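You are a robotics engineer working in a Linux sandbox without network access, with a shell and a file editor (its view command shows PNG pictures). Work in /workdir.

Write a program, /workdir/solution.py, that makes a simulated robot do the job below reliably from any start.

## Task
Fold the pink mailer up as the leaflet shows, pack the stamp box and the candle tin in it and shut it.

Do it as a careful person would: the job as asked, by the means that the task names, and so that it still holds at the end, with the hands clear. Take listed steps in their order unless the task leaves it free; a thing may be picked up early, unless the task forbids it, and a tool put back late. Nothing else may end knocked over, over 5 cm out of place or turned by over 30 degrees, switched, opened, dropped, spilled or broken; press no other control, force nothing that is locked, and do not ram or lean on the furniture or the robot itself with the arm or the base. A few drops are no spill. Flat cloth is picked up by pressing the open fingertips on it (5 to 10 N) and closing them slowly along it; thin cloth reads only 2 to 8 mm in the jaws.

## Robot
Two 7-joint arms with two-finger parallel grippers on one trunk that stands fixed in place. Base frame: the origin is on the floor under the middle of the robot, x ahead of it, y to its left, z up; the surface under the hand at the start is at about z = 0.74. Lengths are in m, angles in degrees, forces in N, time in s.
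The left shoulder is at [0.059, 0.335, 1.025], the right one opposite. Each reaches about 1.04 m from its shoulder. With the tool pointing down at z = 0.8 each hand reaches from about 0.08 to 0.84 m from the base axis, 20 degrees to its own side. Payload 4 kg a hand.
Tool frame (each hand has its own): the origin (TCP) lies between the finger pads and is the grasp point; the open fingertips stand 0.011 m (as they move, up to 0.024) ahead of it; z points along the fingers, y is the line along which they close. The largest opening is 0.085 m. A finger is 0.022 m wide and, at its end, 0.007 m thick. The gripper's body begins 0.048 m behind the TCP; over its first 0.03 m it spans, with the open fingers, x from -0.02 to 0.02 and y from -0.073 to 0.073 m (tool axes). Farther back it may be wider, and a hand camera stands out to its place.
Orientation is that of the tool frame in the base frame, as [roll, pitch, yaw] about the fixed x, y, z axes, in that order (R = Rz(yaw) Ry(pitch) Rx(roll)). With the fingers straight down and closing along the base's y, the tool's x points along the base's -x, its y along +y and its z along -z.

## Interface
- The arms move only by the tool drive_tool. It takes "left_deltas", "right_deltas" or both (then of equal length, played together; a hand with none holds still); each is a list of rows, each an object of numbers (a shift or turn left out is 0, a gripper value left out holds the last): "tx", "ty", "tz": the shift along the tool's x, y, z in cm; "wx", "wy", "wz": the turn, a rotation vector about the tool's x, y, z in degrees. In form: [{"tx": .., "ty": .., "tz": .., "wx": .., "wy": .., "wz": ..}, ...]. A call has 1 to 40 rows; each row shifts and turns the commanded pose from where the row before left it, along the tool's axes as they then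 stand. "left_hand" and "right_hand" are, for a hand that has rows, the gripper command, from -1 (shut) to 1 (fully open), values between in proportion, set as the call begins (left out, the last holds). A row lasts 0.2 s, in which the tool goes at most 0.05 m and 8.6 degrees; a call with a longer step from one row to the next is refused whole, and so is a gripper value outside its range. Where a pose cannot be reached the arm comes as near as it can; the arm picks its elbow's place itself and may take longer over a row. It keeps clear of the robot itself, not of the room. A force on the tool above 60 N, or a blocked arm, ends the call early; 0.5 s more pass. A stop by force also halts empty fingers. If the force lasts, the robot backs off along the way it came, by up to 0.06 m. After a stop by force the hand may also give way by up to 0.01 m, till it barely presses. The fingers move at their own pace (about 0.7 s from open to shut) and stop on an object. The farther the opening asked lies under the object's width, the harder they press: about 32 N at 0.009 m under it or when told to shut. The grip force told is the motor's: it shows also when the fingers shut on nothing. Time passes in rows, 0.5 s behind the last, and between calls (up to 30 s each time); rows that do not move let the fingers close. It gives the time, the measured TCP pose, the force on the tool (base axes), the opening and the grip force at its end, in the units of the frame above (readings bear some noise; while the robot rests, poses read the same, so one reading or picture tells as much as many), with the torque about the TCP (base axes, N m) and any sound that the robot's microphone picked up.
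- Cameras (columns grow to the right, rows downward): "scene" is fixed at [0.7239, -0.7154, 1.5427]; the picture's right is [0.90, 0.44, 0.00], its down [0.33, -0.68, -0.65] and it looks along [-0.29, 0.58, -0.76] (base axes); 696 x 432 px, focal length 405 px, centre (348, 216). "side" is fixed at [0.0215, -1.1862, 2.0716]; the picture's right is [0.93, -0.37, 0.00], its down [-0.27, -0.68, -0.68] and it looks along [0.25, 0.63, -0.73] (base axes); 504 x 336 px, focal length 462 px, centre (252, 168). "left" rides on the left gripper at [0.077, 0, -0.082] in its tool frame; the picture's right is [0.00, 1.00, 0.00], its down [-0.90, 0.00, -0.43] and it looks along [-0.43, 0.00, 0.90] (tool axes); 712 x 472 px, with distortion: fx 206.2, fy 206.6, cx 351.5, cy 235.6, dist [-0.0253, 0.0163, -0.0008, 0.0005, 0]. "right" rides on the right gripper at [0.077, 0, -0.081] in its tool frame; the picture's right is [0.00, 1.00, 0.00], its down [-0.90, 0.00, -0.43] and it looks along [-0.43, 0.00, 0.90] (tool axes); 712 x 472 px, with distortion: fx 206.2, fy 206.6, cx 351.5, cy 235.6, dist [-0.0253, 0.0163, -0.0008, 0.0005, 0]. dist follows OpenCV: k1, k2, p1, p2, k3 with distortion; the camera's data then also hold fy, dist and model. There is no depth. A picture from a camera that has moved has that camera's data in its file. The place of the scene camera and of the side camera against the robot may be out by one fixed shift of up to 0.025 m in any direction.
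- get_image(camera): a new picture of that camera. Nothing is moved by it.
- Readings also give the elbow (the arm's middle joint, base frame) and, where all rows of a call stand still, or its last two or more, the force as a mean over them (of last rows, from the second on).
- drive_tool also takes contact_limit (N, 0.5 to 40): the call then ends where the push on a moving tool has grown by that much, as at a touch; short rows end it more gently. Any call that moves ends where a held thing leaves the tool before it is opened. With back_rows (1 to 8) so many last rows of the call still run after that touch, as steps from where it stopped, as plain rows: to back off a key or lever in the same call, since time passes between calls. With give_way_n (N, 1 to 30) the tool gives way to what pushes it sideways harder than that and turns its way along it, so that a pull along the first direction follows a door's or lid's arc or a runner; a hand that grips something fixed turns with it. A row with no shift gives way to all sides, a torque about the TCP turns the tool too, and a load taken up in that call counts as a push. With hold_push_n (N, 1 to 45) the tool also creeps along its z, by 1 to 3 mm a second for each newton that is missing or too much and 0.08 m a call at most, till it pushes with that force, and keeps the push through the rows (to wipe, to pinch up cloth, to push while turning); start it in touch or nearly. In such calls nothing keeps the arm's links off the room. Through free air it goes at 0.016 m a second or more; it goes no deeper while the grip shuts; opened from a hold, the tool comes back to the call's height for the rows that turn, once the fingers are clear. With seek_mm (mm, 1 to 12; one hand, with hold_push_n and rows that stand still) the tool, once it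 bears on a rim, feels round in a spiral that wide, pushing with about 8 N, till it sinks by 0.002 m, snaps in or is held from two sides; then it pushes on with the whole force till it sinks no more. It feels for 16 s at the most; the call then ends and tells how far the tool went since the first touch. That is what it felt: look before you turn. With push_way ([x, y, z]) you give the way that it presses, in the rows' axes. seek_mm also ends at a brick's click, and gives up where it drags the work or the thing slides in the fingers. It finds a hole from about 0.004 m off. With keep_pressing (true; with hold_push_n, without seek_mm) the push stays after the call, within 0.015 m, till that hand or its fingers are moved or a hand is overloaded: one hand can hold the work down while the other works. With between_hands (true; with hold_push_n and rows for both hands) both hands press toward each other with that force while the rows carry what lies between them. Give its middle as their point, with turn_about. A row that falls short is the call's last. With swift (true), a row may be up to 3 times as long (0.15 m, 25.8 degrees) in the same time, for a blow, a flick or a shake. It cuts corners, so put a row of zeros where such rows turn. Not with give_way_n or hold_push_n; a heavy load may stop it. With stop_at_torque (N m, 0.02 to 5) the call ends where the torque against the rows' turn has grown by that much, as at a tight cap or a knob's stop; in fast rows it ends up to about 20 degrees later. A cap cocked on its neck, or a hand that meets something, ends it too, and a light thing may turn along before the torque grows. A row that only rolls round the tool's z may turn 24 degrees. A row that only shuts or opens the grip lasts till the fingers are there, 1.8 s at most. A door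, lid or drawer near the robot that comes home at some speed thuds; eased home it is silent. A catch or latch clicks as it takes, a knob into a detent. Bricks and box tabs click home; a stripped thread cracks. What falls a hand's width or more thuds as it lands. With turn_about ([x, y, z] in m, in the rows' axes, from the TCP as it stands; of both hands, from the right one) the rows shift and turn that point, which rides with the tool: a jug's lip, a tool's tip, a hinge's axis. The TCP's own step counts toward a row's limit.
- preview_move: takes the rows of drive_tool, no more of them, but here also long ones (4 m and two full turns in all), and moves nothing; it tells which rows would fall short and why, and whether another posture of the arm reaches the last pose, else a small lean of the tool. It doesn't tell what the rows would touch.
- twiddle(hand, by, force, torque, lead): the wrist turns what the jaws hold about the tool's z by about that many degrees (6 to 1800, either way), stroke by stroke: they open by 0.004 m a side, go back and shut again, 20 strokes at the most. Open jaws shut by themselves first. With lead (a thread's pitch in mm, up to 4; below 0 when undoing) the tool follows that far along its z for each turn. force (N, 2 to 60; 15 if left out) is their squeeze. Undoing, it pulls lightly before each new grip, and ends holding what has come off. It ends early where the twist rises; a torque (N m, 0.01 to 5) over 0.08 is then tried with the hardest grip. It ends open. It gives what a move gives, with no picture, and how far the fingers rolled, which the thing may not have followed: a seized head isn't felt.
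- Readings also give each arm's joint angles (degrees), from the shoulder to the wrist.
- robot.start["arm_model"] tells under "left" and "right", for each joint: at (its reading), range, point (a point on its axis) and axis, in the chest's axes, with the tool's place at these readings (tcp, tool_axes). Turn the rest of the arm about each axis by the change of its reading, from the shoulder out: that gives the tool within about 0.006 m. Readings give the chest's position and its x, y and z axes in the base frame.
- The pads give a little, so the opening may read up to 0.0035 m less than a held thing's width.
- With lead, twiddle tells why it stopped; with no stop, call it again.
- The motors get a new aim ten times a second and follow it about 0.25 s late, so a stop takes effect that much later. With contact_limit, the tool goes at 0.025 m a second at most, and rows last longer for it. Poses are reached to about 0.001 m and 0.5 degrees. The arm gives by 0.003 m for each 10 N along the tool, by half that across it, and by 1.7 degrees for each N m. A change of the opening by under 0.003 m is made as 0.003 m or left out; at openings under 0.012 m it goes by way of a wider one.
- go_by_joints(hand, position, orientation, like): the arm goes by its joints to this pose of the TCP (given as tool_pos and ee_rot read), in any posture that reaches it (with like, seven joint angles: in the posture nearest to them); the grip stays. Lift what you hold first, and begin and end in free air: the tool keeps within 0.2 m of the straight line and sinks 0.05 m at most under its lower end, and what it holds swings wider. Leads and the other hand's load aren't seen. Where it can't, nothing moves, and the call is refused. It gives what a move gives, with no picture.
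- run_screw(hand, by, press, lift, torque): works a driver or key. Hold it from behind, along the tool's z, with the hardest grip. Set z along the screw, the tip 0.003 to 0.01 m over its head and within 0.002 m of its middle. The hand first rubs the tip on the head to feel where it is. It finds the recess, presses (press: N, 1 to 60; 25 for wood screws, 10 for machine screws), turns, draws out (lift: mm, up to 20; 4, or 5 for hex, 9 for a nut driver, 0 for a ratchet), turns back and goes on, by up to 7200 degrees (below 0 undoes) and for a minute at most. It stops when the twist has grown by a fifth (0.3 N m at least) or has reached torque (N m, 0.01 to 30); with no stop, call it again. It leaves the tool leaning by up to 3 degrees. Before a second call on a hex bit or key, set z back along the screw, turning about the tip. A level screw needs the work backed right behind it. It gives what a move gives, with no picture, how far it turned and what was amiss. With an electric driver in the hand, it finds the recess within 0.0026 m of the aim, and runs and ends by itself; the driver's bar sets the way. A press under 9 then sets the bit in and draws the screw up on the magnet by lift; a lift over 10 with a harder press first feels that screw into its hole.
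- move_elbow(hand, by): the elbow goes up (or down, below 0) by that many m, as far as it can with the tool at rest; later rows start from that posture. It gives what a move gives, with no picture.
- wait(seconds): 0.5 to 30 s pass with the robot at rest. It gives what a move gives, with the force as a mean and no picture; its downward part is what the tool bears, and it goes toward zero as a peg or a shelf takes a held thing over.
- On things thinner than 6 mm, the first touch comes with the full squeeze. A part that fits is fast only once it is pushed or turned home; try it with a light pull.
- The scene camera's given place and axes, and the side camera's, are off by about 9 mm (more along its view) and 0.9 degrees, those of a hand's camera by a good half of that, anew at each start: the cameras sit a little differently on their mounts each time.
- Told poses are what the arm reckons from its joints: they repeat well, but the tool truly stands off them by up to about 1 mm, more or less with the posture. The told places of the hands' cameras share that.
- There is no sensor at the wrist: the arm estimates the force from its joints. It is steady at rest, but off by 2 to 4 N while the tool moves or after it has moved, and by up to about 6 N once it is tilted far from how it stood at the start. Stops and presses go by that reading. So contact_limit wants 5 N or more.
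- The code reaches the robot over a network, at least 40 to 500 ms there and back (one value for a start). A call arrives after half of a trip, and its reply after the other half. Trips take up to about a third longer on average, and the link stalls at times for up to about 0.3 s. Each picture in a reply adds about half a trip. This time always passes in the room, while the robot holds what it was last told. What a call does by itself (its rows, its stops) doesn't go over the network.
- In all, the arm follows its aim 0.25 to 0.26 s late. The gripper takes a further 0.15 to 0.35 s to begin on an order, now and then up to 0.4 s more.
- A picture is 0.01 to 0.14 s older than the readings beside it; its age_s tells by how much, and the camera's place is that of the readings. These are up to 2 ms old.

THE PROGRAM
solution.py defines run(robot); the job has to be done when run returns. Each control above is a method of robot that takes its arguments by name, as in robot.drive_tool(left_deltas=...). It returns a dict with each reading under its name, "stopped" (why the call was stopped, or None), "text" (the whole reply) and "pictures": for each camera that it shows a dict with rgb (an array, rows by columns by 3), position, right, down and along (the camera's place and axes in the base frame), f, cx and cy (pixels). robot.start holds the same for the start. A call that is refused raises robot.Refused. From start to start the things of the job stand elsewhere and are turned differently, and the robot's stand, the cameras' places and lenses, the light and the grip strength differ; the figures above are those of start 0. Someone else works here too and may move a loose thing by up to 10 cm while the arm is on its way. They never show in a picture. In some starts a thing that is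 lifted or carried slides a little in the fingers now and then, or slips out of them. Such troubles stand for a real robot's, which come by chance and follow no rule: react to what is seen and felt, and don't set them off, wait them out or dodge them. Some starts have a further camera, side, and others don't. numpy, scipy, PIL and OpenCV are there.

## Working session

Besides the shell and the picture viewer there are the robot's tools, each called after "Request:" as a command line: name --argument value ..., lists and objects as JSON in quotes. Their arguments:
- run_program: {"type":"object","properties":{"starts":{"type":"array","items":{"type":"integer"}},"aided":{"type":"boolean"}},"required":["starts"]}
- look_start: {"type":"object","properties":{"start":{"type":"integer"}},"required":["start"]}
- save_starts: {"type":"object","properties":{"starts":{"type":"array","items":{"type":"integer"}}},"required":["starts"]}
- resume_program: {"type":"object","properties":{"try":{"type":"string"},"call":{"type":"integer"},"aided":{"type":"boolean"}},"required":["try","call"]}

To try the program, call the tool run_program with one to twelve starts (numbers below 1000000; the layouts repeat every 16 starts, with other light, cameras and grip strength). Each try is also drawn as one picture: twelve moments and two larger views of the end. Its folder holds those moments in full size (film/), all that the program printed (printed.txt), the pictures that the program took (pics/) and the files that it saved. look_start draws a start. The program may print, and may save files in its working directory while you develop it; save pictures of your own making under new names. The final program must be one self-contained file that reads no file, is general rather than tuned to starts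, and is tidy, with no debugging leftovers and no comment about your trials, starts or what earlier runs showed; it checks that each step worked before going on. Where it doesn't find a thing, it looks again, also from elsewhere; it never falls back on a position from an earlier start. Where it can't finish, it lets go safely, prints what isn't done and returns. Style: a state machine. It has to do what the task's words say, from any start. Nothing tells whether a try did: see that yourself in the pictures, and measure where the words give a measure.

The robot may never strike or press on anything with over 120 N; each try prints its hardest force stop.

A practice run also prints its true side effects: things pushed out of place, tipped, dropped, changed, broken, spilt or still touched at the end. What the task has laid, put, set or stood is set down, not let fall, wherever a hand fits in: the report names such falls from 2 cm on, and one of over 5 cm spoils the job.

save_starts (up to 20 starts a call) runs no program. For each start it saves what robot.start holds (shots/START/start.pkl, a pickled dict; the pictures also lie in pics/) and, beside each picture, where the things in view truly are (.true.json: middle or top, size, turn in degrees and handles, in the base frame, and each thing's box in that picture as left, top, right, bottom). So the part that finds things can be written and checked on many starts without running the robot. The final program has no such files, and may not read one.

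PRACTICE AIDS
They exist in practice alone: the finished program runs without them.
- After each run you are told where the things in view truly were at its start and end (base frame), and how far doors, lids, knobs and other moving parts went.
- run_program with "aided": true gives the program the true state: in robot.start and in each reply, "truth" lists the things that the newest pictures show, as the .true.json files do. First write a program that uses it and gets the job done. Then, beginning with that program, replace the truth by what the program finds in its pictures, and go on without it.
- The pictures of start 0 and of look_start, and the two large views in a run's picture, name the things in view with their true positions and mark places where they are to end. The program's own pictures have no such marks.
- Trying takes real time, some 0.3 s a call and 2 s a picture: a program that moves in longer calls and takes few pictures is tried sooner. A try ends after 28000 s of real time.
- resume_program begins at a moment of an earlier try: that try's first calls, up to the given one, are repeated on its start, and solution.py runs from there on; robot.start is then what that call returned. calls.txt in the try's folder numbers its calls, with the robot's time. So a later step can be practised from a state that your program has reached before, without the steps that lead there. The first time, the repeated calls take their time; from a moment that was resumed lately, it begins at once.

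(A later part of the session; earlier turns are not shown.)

```bash
cd /workdir
cat > dev/lib2.py <<'E'
import numpy as np, cv2, time, pickle
from scipy.spatial.transform import Rotation as Rot
np.set_printoptions(precision=1,suppress=True,linewidth=200)
LOG=open('log.txt','w')
def log(*a): print(*a,file=LOG,flush=True)
def rpy(a): return Rot.from_euler('xyz',a,degrees=True).as_matrix()
def Rz(a): return Rot.from_euler('z',a,degrees=True).as_matrix()
def Ry(a): return Rot.from_euler('y',a,degrees=True).as_matrix()
def Rx(a): return Rot.from_euler('x',a,degrees=True).as_matrix()
def sind(a): return np.sin(np.radians(a))
def cosd(a): return np.cos(np.radians(a))
DOWN=np.diag([-1.,1,-1]); UP=np.array([0,0,1.])
def tool(cam,lx=0,ly=0): return Ry(lx)@Rx(-ly)@Rz(cam+180)@DOWN
def row(p0,R0,p1,R1):
    d=R0.T@(p1-p0)/10; w=Rot.from_matrix(R0.T@R1).as_rotvec(degrees=True)
    return dict(tx=float(d[0]),ty=float(d[1]),tz=float(d[2]),wx=float(w[0]),wy=float(w[1]),wz=float(w[2]))
def tip_ahead(w):
    y=37-(85-w)/2
    return 11+np.sqrt(57.5**2-y*y)-44
SHORT={'front wall':'F','back wall':'B','lid':'Lid','tuck flap':'T','left front ear':'lfe','right front ear':'rfe','left back ear':'lbe','right back ear':'rbe','left outer wall':'lo','right outer wall':'ro','left wall top':'lt','right wall top':'rt','left inner wall':'li','right inner wall':'ri','left lid wing':'lw','right lid wing':'rw'}
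H=('left','right')
class Bot:
    def __init__(s,robot):
        s.r=robot; s.last=robot.start; s.cmd={}; s.open={}; s.head={}; s.T={}; s.n=0
        for h in H:
            s.cmd[h]=s.pose(h); s.open[h]=s.last[h+'_width']*1000
            x=s.cmd[h][1][:,0]; s.head[h]=(np.degrees(np.arctan2(x[1],x[0]))+210)%360-210
        s.note(robot.start); s.frame()
    def note(s,r):
        s.seen={t['name']:t for t in r.get('truth',[])}; s.T.update(s.seen)
    def pose(s,h): return np.array(s.last[h+'_tool_pos'])*1000,rpy(s.last[h+'_ee_rot'])
    def frame(s):
        m=s.T['pink mailer']; s.o=np.array([m['centre'][0]*1000,m['centre'][1]*1000,740]); s.yaw=m['yaw']
        ax=[t['axis'] for n,t in s.seen.items() if n in('pink mailer front wall',)]
        s.M=Rz(s.yaw)
    def tip(s,h):
        p,R=s.pose(h); return (p+R[:,2]*tip_ahead(s.open[h])-s.o)@s.M
    def drive(s,**k):
        s.last=s.r.drive_tool(**k); s.note(s.last); s.n+=1
        t=s.last['text'].split('\n')[-1]
        if not t.startswith('chest axes') and 'as was asked' not in t: log('   TEXT',t)
        for k,v in s.last.items():
            if 'sound' in k or 'hear' in k: log('   SOUND',v)
        return s.last
    def state(s,h):
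        p,R=s.cmd[h]; R=s.M.T@R; up=-R[:,2]
        ly=np.degrees(np.arcsin(up[1])); lx=np.degrees(np.arctan2(up[0],up[2]))
        x=(Ry(lx)@Rx(-ly)).T@R[:,0]; hd=np.degrees(np.arctan2(x[1],x[0])); ref=s.head[h]-s.yaw
        return np.r_[(p-s.o)@s.M+R[:,2]*tip_ahead(s.open[h]),ref+(hd-ref+180)%360-180,lx,ly]
    def go(s,left=None,right=None,step=45,astep=8,lw=None,rw=None,free=False,**kw):
        paths={h:v for h,v in (('left',left),('right',right)) if v is not None}; ex={}
        for h,w in (('left',lw),('right',rw)):
            if w is not None: s.open[h]=w; ex[h+'_hand']=float(np.clip(w/85*2-1,-1,1))
        rows={h:[] for h in paths}; cur={h:s.cmd[h] for h in paths}; q0={h:s.state(h) for h in paths}
        for k in range(max(len(v) for v in paths.values())):
            tg={};n=1
            for h,v in paths.items():
                q=np.array(v[min(k,len(v)-1)],float); d=q-q0[h]; tg[h]=q
                n=max(n,int(np.ceil(max(np.linalg.norm(d[:3])/step,np.linalg.norm(d[3:])/astep)-1e-6)))
            for h,q1 in tg.items():
                for i in range(1,n+1):
                    q=q0[h]+(q1-q0[h])*i/n; R=s.M@tool(*q[3:]); p=s.o+s.M@q[:3]-R[:,2]*tip_ahead(s.open[h])
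                    rows[h].append(row(*cur[h],p,R)); cur[h]=(p,R)
                q0[h]=q1
        for h in paths: s.head[h]=q0[h][3]+s.yaw
        N=len(next(iter(rows.values())))
        for i in range(0,N,40):
            r=s.drive(**{h+'_deltas':v[i:i+40] for h,v in rows.items()},**ex,**kw)
            if r['stopped']: break
        for h in paths:
            s.cmd[h]=cur[h]; p,R=s.pose(h)
            e=np.linalg.norm(cur[h][0]-p); w=Rot.from_matrix(cur[h][1].T@R); ea=np.degrees(w.magnitude())
            if r['stopped'] or 'hold_push_n' in kw or e>16 or ea>5:
                s.cmd[h]=(p,R)
                if not r['stopped'] and 'hold_push_n' not in kw:
                    log('SHORT',h,round(e,1),round(ea,1),r['left_joint angles'],r['right_joint angles']); raise SystemExit
            elif free:
                if e>4: log('   drift',h,round(e,1),round(ea,1))
                s.cmd[h]=(cur[h][0]+(p-cur[h][0])*.75,cur[h][1]@Rot.from_rotvec(w.as_rotvec()*.5).as_matrix())
        if r['stopped'] and 'contact_limit' not in kw: log('STOP',r['stopped'])
        return r
    def mv(s,h,path,w=None,**k): return s.go(**{h:path,h[0]+'w':w},**k)
    def force(s,h): return np.array(s.last[h+'_ft_force'])@s.M
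    def st(s,tag,*hs,j=False):
        A=s.seen; m=s.T['pink mailer']
        log(f"[{s.n}] {tag}",*[f"{h[0]}:{s.tip(h)} F{s.force(h)}"+(f" w{s.last[h+'_width']*1000:.1f}" if s.open[h]<30 and s.last[h+'_width']>0.0005 else '')+(f" j{np.round(s.last[h+'_joint angles']).astype(int)}" if j else '') for h in hs],'|',' '.join(f"{v}={A['pink mailer '+k]['now']:.0f}" for k,v in SHORT.items() if 'pink mailer '+k in A and abs(A['pink mailer '+k]['now'])>1.5),'| at',((np.array(m['centre'])*1000-s.o)@s.M)[:2].round(),m['yaw'],m['tilt'] or '')
    def look(s,*cams):
        for c in cams or ('scene',): s.note(s.r.get_image(camera=c)); s.n+=1
    def wait(s,t): s.last=s.r.wait(seconds=t); s.note(s.last); s.n+=1
    def sync(s,*hs):
        for h in hs or H: s.cmd[h]=s.pose(h)
    def touch(s,h,depth=14):
        q=s.state(h); q[2]-=depth; s.mv(h,[q],contact_limit=6,step=2); return s.tip(h)[2]
    def hold(s,h,x,y,o,n=35,z=110):
        s.mv(h,[(x,y,z,*o),(x,y,16,*o)],w=0,free=True); s.mv(h,[(x,y,13,*o)],free=True); s.touch(h)
        w=[float(v) for v in s.pose(h)[1].T@[0,0,-1]]
        s.drive(**{h+'_deltas':[{}]*6},hold_push_n=n,push_way=w,keep_pressing=True); s.sync(h); s.st('hold',h,j=True); s.frame()
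    def unhold(s,h,z=110):
        s.drive(**{h+'_deltas':[row(np.zeros(3),s.pose(h)[1],UP*14*1.0,s.pose(h)[1])]*3}); s.sync(h)
        q=s.state(h); q[2]=z; s.mv(h,[q],free=True); s.frame()
def drag(b,cx,cy,yaw,ptsL,ptsR,n=12):
    V=(90,0,0)
    b.go(left=[(*ptsL,50,*V),(*ptsL,8,*V)],right=[(*ptsR,50,*V),(*ptsR,8,*V)],free=True)
    b.drive(left_deltas=[{}]*3,right_deltas=[{}]*3,hold_push_n=n); b.sync()
    z=[b.tip(h)[2] for h in H]
    d=(np.array([cx,cy,740])-b.o)@b.M*1.15; da=(yaw-b.yaw)*1.15
    P=[[(*(d*t+Rz(da*t)@[*p,0])[:2],zz,90+da*t,0,0) for t in np.linspace(0,1,6)[1:]] for p,zz in zip((ptsL,ptsR),z)]
    b.go(left=P[0],right=P[1],step=8,hold_push_n=n); b.st('dragged',*H)
    b.go(left=[(*P[0][-1][:2],60,*P[0][-1][3:])],right=[(*P[1][-1][:2],60,*P[1][-1][3:])],free=True); b.frame()
class Plane:
    """poses in the vertical plane through a point of a crease; r outward from the floor's middle"""
    def __init__(s,u,side,head): s.u=np.array([*u,0.]); s.c=np.array([*side,0.]); s.head=head
    def at(s,r,z,lean=0,off=0):
        # the point that lies `off` outward of the middle between the fingertips is put at (r, z)
        p=s.c+s.u*(r-off*cosd(lean))+UP*(z+off*sind(lean))
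        return (*p,s.head,*(s.u[:2]*lean))
def edge_lift(b,h,P,r0,L,pen=9,w=40,top=62):
    lean=5
    b.mv(h,[P.at(r0+L+8,90,lean,w/2)],w=w,free=True)
    b.mv(h,[P.at(r0+L+8,8,lean,w/2)],free=True); b.touch(h)
    z=b.tip(h)[2]-w/2*sind(lean); b.st(f'table z={z:.1f}',h,j=True)
    A=lambda a,pen,dz=0: P.at(r0+(L-pen)*cosd(a),z+(L-pen)*sind(a)-dz,lean,w/2)
    b.mv(h,[A(0,pen)],step=4); b.st('edge',h)
    b.mv(h,[A(a,pen) for a in (5,10,15,20,25,30)],step=4); b.st('30',h)
    b.mv(h,[A(a,pen-(a-30)/12) for a in np.linspace(30,top,5)[1:]],step=5); b.st('top',h)
    b.mv(h,[A(top-8,0),A(40,-4),A(28,-8),A(14,-8)],step=8); b.st('released',h)
    b.mv(h,[A(14,-8)],free=True)
    return z
def hook(b,h,P,r0,L,w=40,a0=25,a1=80):
    A=lambda a,pen,dz: P.at(r0+(L-pen)*cosd(a),L*sind(a)-dz,5,w/2)
    b.mv(h,[A(a0,-3,13),A(a0,3,13),A(a0+12,3,13),A(a0+25,2,14),A(a0+40,1,16),A(a1,0,20)],step=6); b.st('hooked',h)
E
cat dev/lib2.py > solution.py; cat >> solution.py <<'E'
def run(robot):
    b=Bot(robot)
    b.go(left=[(-200,0,250,90,0,0)],right=[(200,0,250,90,0,0)],lw=0,rw=0,free=True)
    b.look('left','right')
    drag(b,420,-30,-90,(-190,0),(190,0))
    b.go(left=[(-200,0,150,180,0,0)],right=[(200,-60,150,0,0,0)],free=True); b.look('scene','left','right'); b.st('ready',*H,j=True)
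    b.hold('left',-20,30,(180,-30,10))
    P=Plane((0,-1),(25,0),0)
    edge_lift(b,'right',P,51.5,63,pen=11); b.look('right'); b.frame()
    hook(b,'right',P,51.5,63)
    b.unhold('left'); b.hold('left',-150,0,(180,-20,0),n=25)
    A=lambda a,r=50: P.at(51.5+r*cosd(a)+1.3*sind(a),1.3+r*sind(a)-1.3*cosd(a),0,20)
    b.mv('right',[A(a) for a in (90,100,110,120,130,136)],step=8); b.st('over','right',j=True); b.wait(8); b.look('right')
    b.mv('right',[A(a) for a in (120,100,80,60)],step=12); b.mv('right',[P.at(90,110,0,20)],free=True); b.st('front done')
    b.unhold('left')
    b.hold('left',-25,135,(180,-25,-15))
    P=Plane((0,1),(20,0),0)
    edge_lift(b,'right',P,214.2,56,pen=11); b.look('right'); b.frame()
    hook(b,'right',P,214.2,56)
    b.mv('right',[P.at(214.2,34,0,0)],step=10); b.mv('right',[P.at(214.2,34,0,0)]*5,w=0); b.st('pinched','right',j=True)
    b.unhold('left'); b.hold('left',-170,0,(180,-20,0),n=25)
    for a in (10,20,35,50,65):
        ln=-max(0,a-40)
        b.mv('right',[P.at(51.5+162.7*cosd(a)+33*sind(ln),1.3+162.7*sind(a)+33*cosd(ln),ln)],step=10); b.st(a,'right')
    b.look('scene','left','right')
E
```

```text
(no output)
```

Request:
run_program --starts '[7]' --aided true

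```text
start 7: the program ran to its end; ended at 117 s after 68 calls; force stops 0; side effects: order box flap is still touched; order box left inner is still touched; picture: runs/016_start7/film.png
truly, at the start (base frame, m): pink mailer middle [0.481, 0.04, 0.741], turned -74.0 degrees; stamp box middle [0.653, -0.24, 0.751], turned 98.0 degrees; pink mailer inside top [0.485, 0.042, 0.743], turned -74.0 degrees; candle tin middle [0.374, 0.282, 0.753], turned 38.0 degrees; pink mailer left inner wall middle [0.426, 0.226, 0.741], turned to -0.0 degrees (shut 90.0, open 0.0); pink mailer left wall top middle [0.436, 0.194, 0.741], turned to -0.0 degrees (shut 90.0, open 0.0); pink mailer left back ear middle [0.527, 0.171, 0.741], turned to 0.0 degrees (shut 90.0, open 0.0); pink mailer left outer wall middle [0.446, 0.16, 0.741], turned to -0.0 degrees (shut 90.0, open 0.0); pink mailer left lid wing middle [0.609, 0.187, 0.741], turned to 0.0 degrees (shut 90.0, open 0.0); pink mailer left front ear middle [0.371, 0.126, 0.741], turned to -0.0 degrees (shut 90.0, open 0.0); pink mailer back wall middle [0.56, 0.064, 0.741], turned to -0.0 degrees (shut 90.0, open 0.0); pink mailer lid middle [0.639, 0.087, 0.741], turned to -0.0 degrees (shut 90.0, open 0.0); pink mailer tuck flap middle [0.713, 0.109, 0.741], turned to -0.0 degrees (shut 90.0, open 0.0); pink mailer front wall middle [0.401, 0.017, 0.741], turned to 0.0 degrees (shut 90.0, open 0.0)
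truly, at the end (base frame, m): pink mailer middle [0.426, -0.03, 0.745], turned -89.0 degrees; stamp box middle [0.653, -0.24, 0.751], turned 98.0 degrees; pink mailer inside top [0.43, -0.03, 0.746], turned -89.0 degrees; candle tin middle [0.374, 0.282, 0.753], turned 38.0 degrees; pink mailer left inner wall middle [0.422, 0.163, 0.741], turned to 1.2 degrees (shut 90.0, open 0.0); pink mailer left wall top middle [0.423, 0.13, 0.742], turned to 0.9 degrees (shut 90.0, open 0.0); pink mailer tuck flap middle [0.538, -0.027, 0.915], turned to 47.5 degrees (shut 90.0, open 0.0); pink mailer left outer wall middle [0.423, 0.095, 0.743], turned to -1.7 degrees (shut 90.0, open 0.0); pink mailer left back ear middle [0.491, 0.084, 0.769], turned to 0.2 degrees (shut 90.0, open 0.0); pink mailer lid middle [0.531, -0.028, 0.844], turned to 10.5 degrees (shut 90.0, open 0.0); pink mailer left front ear middle [0.342, 0.081, 0.745], turned to 0.0 degrees (shut 90.0, open 0.0); pink mailer right lid wing middle [0.532, -0.133, 0.844], turned to 0.1 degrees (shut 90.0, open 0.0); pink mailer left lid wing middle [0.529, 0.077, 0.843], turned to 0.3 degrees (shut 90.0, open 0.0); pink mailer back wall middle [0.494, -0.029, 0.771], turned to 57.0 degrees (shut 90.0, open 0.0); pink mailer right back ear middle [0.495, -0.141, 0.771], turned to 0.0 degrees (shut 90.0, open 0.0); pink mailer front wall middle [0.343, -0.032, 0.746], turned to 2.7 degrees (shut 90.0, open 0.0)
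truly, parts that move: pink mailer left inner wall turns from 90 (shut) to 0 (open) degrees: -0 at the start, -0 to 2.2 on the way, 1.2 at the end; pink mailer left wall top turns from 90 (shut) to 0 (open) degrees: -0 at the start, -0.2 to 1.6 on the way, 0.9 at the end; pink mailer left back ear turns from 90 (shut) to 0 (open) degrees: 0 at the start, 0 to 0.2 on the way, 0.2 at the end; pink mailer left outer wall turns from 90 (shut) to 0 (open) degrees: -0 at the start, -3.6 to -0 on the way, -1.7 at the end; pink mailer left lid wing turns from 90 (shut) to 0 (open) degrees: 0 at the start, 0 to 0.3 on the way, 0.3 at the end; pink mailer left front ear turns from 90 (shut) to 0 (open) degrees: -0 at the start, -0 to -0 on the way, 0 at the end; pink mailer back wall turns from 90 (shut) to 0 (open) degrees: -0 at the start, -0 to 57 on the way, 57 at the end; pink mailer lid turns from 90 (shut) to 0 (open) degrees: -0 at the start, -0 to 11.3 on the way, 10.5 at the end
```

```bash
cd /workdir; d=$(ls -d runs/* | tail -1); ls $d; cat $d/log.txt
```

```text
calls.txt
film
film.png
log.txt
pics
printed.txt
solution.py
[6] dragged l:[-123.9  -26.9    2. ] F[-3.6  1.2 10.4] r:[ 236.7 -145.     2.6] F[-0.9  2.7 10.5] |  | at [ 52. -73.] -89.0 
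   drift left 4.9 0.6
   drift right 5.8 0.7
[11] ready l:[-198.8    0.1  149.1] F[ 1.1  0.9 -0.5] j[  16   22  -10  107    5   52 -120] r:[200.4 -60.4 149. ] F[-0.9 -0.1  3.2] j[  17   13    0  120    0   48 -106] |  | at [0. 0.] -89.0 
[15] hold l:[-20.1  30.1   7. ] F[-5.  -6.1 37. ] j[  4  54 -28  99 -20  31 -92] |  | at [0. 0.] -89.0 
[18] table z=-0.3 r:[  23.7 -103.4    1.4] F[0.4 0.4 1.2] j[  51   36    2  123    8   18 -145] |  | at [0. 0.] -89.0 
[19] edge r:[ 26.9 -89.2   1.5] F[ 0.9 -9.8  3.6] |  | at [0. 3.] -88.0 
[20] 30 r:[ 25.6 -76.7  27. ] F[1.5 1.2 0.7] | F=3 | at [1. 4.] -88.0 
[21] top r:[ 25.2 -56.9  49.6] F[-2.6  0.6  0.7] | F=3 | at [1. 4.] -88.0 
[22] released r:[  25.5 -100.1   18.6] F[0.1 0.5 0.5] | F=3 | at [1. 4.] -88.0 
[25] hooked r:[ 25.4 -42.6  44.4] F[-0.9 -1.6  0.4] | F=3 | at [0. 0.] -88.0 
[31] hold l:[-150.     0.5    5.5] F[-0.8 -3.9 24. ] j[  0  41 -22 120 -18  15 -91] | F=3 | at [0. 0.] -88.0 
[32] over r:[25.6  3.7 37.4] F[-0.3 -0.5  1.2] j[  33   39   -4  102    4   39 -128] | F=3 | at [0. 0.] -88.0 
[36] front done | F=3 | at [0. 0.] -88.0 
[42] hold l:[-24.9 135.7   6.4] F[ -7.  -10.   35.9] j[  13   49  -19  105  -18    2 -100] | F=3 | at [1. 1.] -88.0 
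[45] table z=0.2 r:[ 19.3 259.8   1.9] F[0.4 0.6 1.8] j[  23   76   -2   24    0   84 -112] |  | at [0. 0.] -88.0 
[46] edge r:[ 22.9 247.2   5.3] F[ 0.  14.5  2.4] | T=4 | at [-2. -1.] -89.0 
[47] 30 r:[ 22.9 240.6  28.2] F[ 1.3 13.2  2.2] | T=28 | at [-2. -1.] -89.0 
[48] top r:[ 22.3 221.5  49.1] F[1.5 9.2 5.5] | F=3 T=58 | at [-2. -1.] -89.0 
[49] released r:[ 20.3 255.4  17.1] F[-0.8 -0.7  2.4] | T=26 | at [-2. -1.] -89.0 
[52] hooked r:[ 20.7 205.7  38.2] F[1.3 4.7 2.4] | F=3 T=77 | at [0. 0.] -89.0 
[54] pinched r:[ 20.  214.5  36.3] F[1.5 1.6 5. ] w2.9 j[  26   60   -1   55    1   66 -115] | F=3 T=89 | at [0. 0.] -89.0 
[60] hold l:[-170.7    0.3    5.3] F[-1.8 -4.3 24.6] j[ -3  41 -21 121 -21  16 -83] | F=3 T=89 | at [0. 0.] -89.0 
[61] 10 r:[ 19.5 211.5  64.9] F[-1.2 -0.5  1.5] w2.9 | F=3 B=7 Lid=6 T=77 | at [-0. -1.] -89.0 
[62] 20 r:[ 19.7 205.   91.8] F[-1.5  0.9 -0.6] w2.9 | F=3 B=13 Lid=9 T=67 lo=-4 li=2 | at [-0. -1.] -89.0 
[63] 35 r:[ 19.6 185.4 130.4] F[-0.4  1.3  0.1] w2.9 | F=3 B=26 Lid=11 T=52 lo=-4 lt=2 li=2 | at [-0. -1.] -89.0 
[64] 50 r:[ 19.7 151.2 161.2] F[1.5 1.5 0.9] w2.9 | F=3 B=42 Lid=11 T=47 lo=-2 li=2 | at [-0. -1.] -89.0 
[65] 65 r:[ 20.  108.2 180.5] F[-0.9  0.7  0.7] w2.9 | F=3 B=57 Lid=11 T=48 lo=-2 | at [-0. -1.] -89.0 
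```

```bash
cd /workdir; echo ------; cat dev/lib2.py; echo ------; diff dev/lib2.py solution.py; ls runs; ls dev
```

```text
------
import numpy as np, cv2, time, pickle
from scipy.spatial.transform import Rotation as Rot
np.set_printoptions(precision=1,suppress=True,linewidth=200)
LOG=open('log.txt','w')
def log(*a): print(*a,file=LOG,flush=True)
def rpy(a): return Rot.from_euler('xyz',a,degrees=True).as_matrix()
def Rz(a): return Rot.from_euler('z',a,degrees=True).as_matrix()
def Ry(a): return Rot.from_euler('y',a,degrees=True).as_matrix()
def Rx(a): return Rot.from_euler('x',a,degrees=True).as_matrix()
def sind(a): return np.sin(np.radians(a))
def cosd(a): return np.cos(np.radians(a))
DOWN=np.diag([-1.,1,-1]); UP=np.array([0,0,1.])
def tool(cam,lx=0,ly=0): return Ry(lx)@Rx(-ly)@Rz(cam+180)@DOWN
def row(p0,R0,p1,R1):
    d=R0.T@(p1-p0)/10; w=Rot.from_matrix(R0.T@R1).as_rotvec(degrees=True)
    return dict(tx=float(d[0]),ty=float(d[1]),tz=float(d[2]),wx=float(w[0]),wy=float(w[1]),wz=float(w[2]))
def tip_ahead(w):
    y=37-(85-w)/2
    return 11+np.sqrt(57.5**2-y*y)-44
SHORT={'front wall':'F','back wall':'B','lid':'Lid','tuck flap':'T','left front ear':'lfe','right front ear':'rfe','left back ear':'lbe','right back ear':'rbe','left outer wall':'lo','right outer wall':'ro','left wall top':'lt','right wall top':'rt','left inner wall':'li','right inner wall':'ri','left lid wing':'lw','right lid wing':'rw'}
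H=('left','right')
class Bot:
    def __init__(s,robot):
        s.r=robot; s.last=robot.start; s.cmd={}; s.open={}; s.head={}; s.T={}; s.n=0
        for h in H:
            s.cmd[h]=s.pose(h); s.open[h]=s.last[h+'_width']*1000
            x=s.cmd[h][1][:,0]; s.head[h]=(np.degrees(np.arctan2(x[1],x[0]))+210)%360-210
        s.note(robot.start); s.frame()
    def note(s,r):
        s.seen={t['name']:t for t in r.get('truth',[])}; s.T.update(s.seen)
    def pose(s,h): return np.array(s.last[h+'_tool_pos'])*1000,rpy(s.last[h+'_ee_rot'])
    def frame(s):
        m=s.T['pink mailer']; s.o=np.array([m['centre'][0]*1000,m['centre'][1]*1000,740]); s.yaw=m['yaw']
        ax=[t['axis'] for n,t in s.seen.items() if n in('pink mailer front wall',)]
        s.M=Rz(s.yaw)
    def tip(s,h):
        p,R=s.pose(h); return (p+R[:,2]*tip_ahead(s.open[h])-s.o)@s.M
    def drive(s,**k):
        s.last=s.r.drive_tool(**k); s.note(s.last); s.n+=1
        t=s.last['text'].split('\n')[-1]
        if not t.startswith('chest axes') and 'as was asked' not in t: log('   TEXT',t)
        for k,v in s.last.items():
            if 'sound' in k or 'hear' in k: log('   SOUND',v)
        return s.last
    def state(s,h):
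        p,R=s.cmd[h]; R=s.M.T@R; up=-R[:,2]
        ly=np.degrees(np.arcsin(up[1])); lx=np.degrees(np.arctan2(up[0],up[2]))
        x=(Ry(lx)@Rx(-ly)).T@R[:,0]; hd=np.degrees(np.arctan2(x[1],x[0])); ref=s.head[h]-s.yaw
        return np.r_[(p-s.o)@s.M+R[:,2]*tip_ahead(s.open[h]),ref+(hd-ref+180)%360-180,lx,ly]
    def go(s,left=None,right=None,step=45,astep=8,lw=None,rw=None,free=False,**kw):
        paths={h:v for h,v in (('left',left),('right',right)) if v is not None}; ex={}
        for h,w in (('left',lw),('right',rw)):
            if w is not None: s.open[h]=w; ex[h+'_hand']=float(np.clip(w/85*2-1,-1,1))
        rows={h:[] for h in paths}; cur={h:s.cmd[h] for h in paths}; q0={h:s.state(h) for h in paths}
        for k in range(max(len(v) for v in paths.values())):
            tg={};n=1
            for h,v in paths.items():
                q=np.array(v[min(k,len(v)-1)],float); d=q-q0[h]; tg[h]=q
                n=max(n,int(np.ceil(max(np.linalg.norm(d[:3])/step,np.linalg.norm(d[3:])/astep)-1e-6)))
            for h,q1 in tg.items():
                for i in range(1,n+1):
                    q=q0[h]+(q1-q0[h])*i/n; R=s.M@tool(*q[3:]); p=s.o+s.M@q[:3]-R[:,2]*tip_ahead(s.open[h])
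                    rows[h].append(row(*cur[h],p,R)); cur[h]=(p,R)
                q0[h]=q1
        for h in paths: s.head[h]=q0[h][3]+s.yaw
        N=len(next(iter(rows.values())))
        for i in range(0,N,40):
            r=s.drive(**{h+'_deltas':v[i:i+40] for h,v in rows.items()},**ex,**kw)
            if r['stopped']: break
        for h in paths:
            s.cmd[h]=cur[h]; p,R=s.pose(h)
            e=np.linalg.norm(cur[h][0]-p); w=Rot.from_matrix(cur[h][1].T@R); ea=np.degrees(w.magnitude())
            if r['stopped'] or 'hold_push_n' in kw or e>16 or ea>5:
                s.cmd[h]=(p,R)
                if not r['stopped'] and 'hold_push_n' not in kw:
                    log('SHORT',h,round(e,1),round(ea,1),r['left_joint angles'],r['right_joint angles']); raise SystemExit
            elif free:
                if e>4: log('   drift',h,round(e,1),round(ea,1))
                s.cmd[h]=(cur[h][0]+(p-cur[h][0])*.75,cur[h][1]@Rot.from_rotvec(w.as_rotvec()*.5).as_matrix())
        if r['stopped'] and 'contact_limit' not in kw: log('STOP',r['stopped'])
        return r
    def mv(s,h,path,w=None,**k): return s.go(**{h:path,h[0]+'w':w},**k)
    def force(s,h): return np.array(s.last[h+'_ft_force'])@s.M
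    def st(s,tag,*hs,j=False):
        A=s.seen; m=s.T['pink mailer']
        log(f"[{s.n}] {tag}",*[f"{h[0]}:{s.tip(h)} F{s.force(h)}"+(f" w{s.last[h+'_width']*1000:.1f}" if s.open[h]<30 and s.last[h+'_width']>0.0005 else '')+(f" j{np.round(s.last[h+'_joint angles']).astype(int)}" if j else '') for h in hs],'|',' '.join(f"{v}={A['pink mailer '+k]['now']:.0f}" for k,v in SHORT.items() if 'pink mailer '+k in A and abs(A['pink mailer '+k]['now'])>1.5),'| at',((np.array(m['centre'])*1000-s.o)@s.M)[:2].round(),m['yaw'],m['tilt'] or '')
    def look(s,*cams):
        for c in cams or ('scene',): s.note(s.r.get_image(camera=c)); s.n+=1
    def wait(s,t): s.last=s.r.wait(seconds=t); s.note(s.last); s.n+=1
    def sync(s,*hs):
        for h in hs or H: s.cmd[h]=s.pose(h)
    def touch(s,h,depth=14):
        q=s.state(h); q[2]-=depth; s.mv(h,[q],contact_limit=6,step=2); return s.tip(h)[2]
    def hold(s,h,x,y,o,n=35,z=110):
        s.mv(h,[(x,y,z,*o),(x,y,16,*o)],w=0,free=True); s.mv(h,[(x,y,13,*o)],free=True); s.touch(h)
        w=[float(v) for v in s.pose(h)[1].T@[0,0,-1]]
        s.drive(**{h+'_deltas':[{}]*6},hold_push_n=n,push_way=w,keep_pressing=True); s.sync(h); s.st('hold',h,j=True); s.frame()
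    def unhold(s,h,z=110):
        s.drive(**{h+'_deltas':[row(np.zeros(3),s.pose(h)[1],UP*14*1.0,s.pose(h)[1])]*3}); s.sync(h)
        q=s.state(h); q[2]=z; s.mv(h,[q],free=True); s.frame()
def drag(b,cx,cy,yaw,ptsL,ptsR,n=12):
    V=(90,0,0)
    b.go(left=[(*ptsL,50,*V),(*ptsL,8,*V)],right=[(*ptsR,50,*V),(*ptsR,8,*V)],free=True)
    b.drive(left_deltas=[{}]*3,right_deltas=[{}]*3,hold_push_n=n); b.sync()
    z=[b.tip(h)[2] for h in H]
    d=(np.array([cx,cy,740])-b.o)@b.M*1.15; da=(yaw-b.yaw)*1.15
    P=[[(*(d*t+Rz(da*t)@[*p,0])[:2],zz,90+da*t,0,0) for t in np.linspace(0,1,6)[1:]] for p,zz in zip((ptsL,ptsR),z)]
    b.go(left=P[0],right=P[1],step=8,hold_push_n=n); b.st('dragged',*H)
    b.go(left=[(*P[0][-1][:2],60,*P[0][-1][3:])],right=[(*P[1][-1][:2],60,*P[1][-1][3:])],free=True); b.frame()
class Plane:
    """poses in the vertical plane through a point of a crease; r outward from the floor's middle"""
    def __init__(s,u,side,head): s.u=np.array([*u,0.]); s.c=np.array([*side,0.]); s.head=head
    def at(s,r,z,lean=0,off=0):
        # the point that lies `off` outward of the middle between the fingertips is put at (r, z)
        p=s.c+s.u*(r-off*cosd(lean))+UP*(z+off*sind(lean))
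        return (*p,s.head,*(s.u[:2]*lean))
def edge_lift(b,h,P,r0,L,pen=9,w=40,top=62):
    lean=5
    b.mv(h,[P.at(r0+L+8,90,lean,w/2)],w=w,free=True)
    b.mv(h,[P.at(r0+L+8,8,lean,w/2)],free=True); b.touch(h)
    z=b.tip(h)[2]-w/2*sind(lean); b.st(f'table z={z:.1f}',h,j=True)
    A=lambda a,pen,dz=0: P.at(r0+(L-pen)*cosd(a),z+(L-pen)*sind(a)-dz,lean,w/2)
    b.mv(h,[A(0,pen)],step=4); b.st('edge',h)
    b.mv(h,[A(a,pen) for a in (5,10,15,20,25,30)],step=4); b.st('30',h)
    b.mv(h,[A(a,pen-(a-30)/12) for a in np.linspace(30,top,5)[1:]],step=5); b.st('top',h)
    b.mv(h,[A(top-8,0),A(40,-4),A(28,-8),A(14,-8)],step=8); b.st('released',h)
    b.mv(h,[A(14,-8)],free=True)
    return z
def hook(b,h,P,r0,L,w=40,a0=25,a1=80):
    A=lambda a,pen,dz: P.at(r0+(L-pen)*cosd(a),L*sind(a)-dz,5,w/2)
    b.mv(h,[A(a0,-3,13),A(a0,3,13),A(a0+12,3,13),A(a0+25,2,14),A(a0+40,1,16),A(a1,0,20)],step=6); b.st('hooked',h)
------
131a132,156
> def run(robot):
>     b=Bot(robot)
>     b.go(left=[(-200,0,250,90,0,0)],right=[(200,0,250,90,0,0)],lw=0,rw=0,free=True)
>     b.look('left','right')
>     drag(b,420,-30,-90,(-190,0),(190,0))
>     b.go(left=[(-200,0,150,180,0,0)],right=[(200,-60,150,0,0,0)],free=True); b.look('scene','left','right'); b.st('ready',*H,j=True)
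>     b.hold('left',-20,30,(180,-30,10))
>     P=Plane((0,-1),(25,0),0)
>     edge_lift(b,'right',P,51.5,63,pen=11); b.look('right'); b.frame()
>     hook(b,'right',P,51.5,63)
>     b.unhold('left'); b.hold('left',-150,0,(180,-20,0),n=25)
>     A=lambda a,r=50: P.at(51.5+r*cosd(a)+1.3*sind(a),1.3+r*sind(a)-1.3*cosd(a),0,20)
>     b.mv('right',[A(a) for a in (90,100,110,120,130,136)],step=8); b.st('over','right',j=True); b.wait(8); b.look('right')
>     b.mv('right',[A(a) for a in (120,100,80,60)],step=12); b.mv('right',[P.at(90,110,0,20)],free=True); b.st('front done')
>     b.unhold('left')
>     b.hold('left',-25,135,(180,-25,-15))
>     P=Plane((0,1),(20,0),0)
>     edge_lift(b,'right',P,214.2,56,pen=11); b.look('right'); b.frame()
>     hook(b,'right',P,214.2,56)
>     b.mv('right',[P.at(214.2,34,0,0)],step=10); b.mv('right',[P.at(214.2,34,0,0)]*5,w=0); b.st('pinched','right',j=True)
>     b.unhold('left'); b.hold('left',-170,0,(180,-20,0),n=25)
>     for a in (10,20,35,50,65):
>         ln=-max(0,a-40)
>         b.mv('right',[P.at(51.5+162.7*cosd(a)+33*sind(ln),1.3+162.7*sind(a)+33*cosd(ln),ln)],step=10); b.st(a,'right')
>     b.look('scene','left','right')
002_start0
003_start0
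004_start8
005_start8
006_start7
007_start7
008_start7
009_start7
010_start7
011_start7
012_start7
013_start7
014_start7
015_start7
016_start7
cam.py
kin.py
lib0.py
lib1.py
lib2.py
m.png
m2.png
mont.py
```

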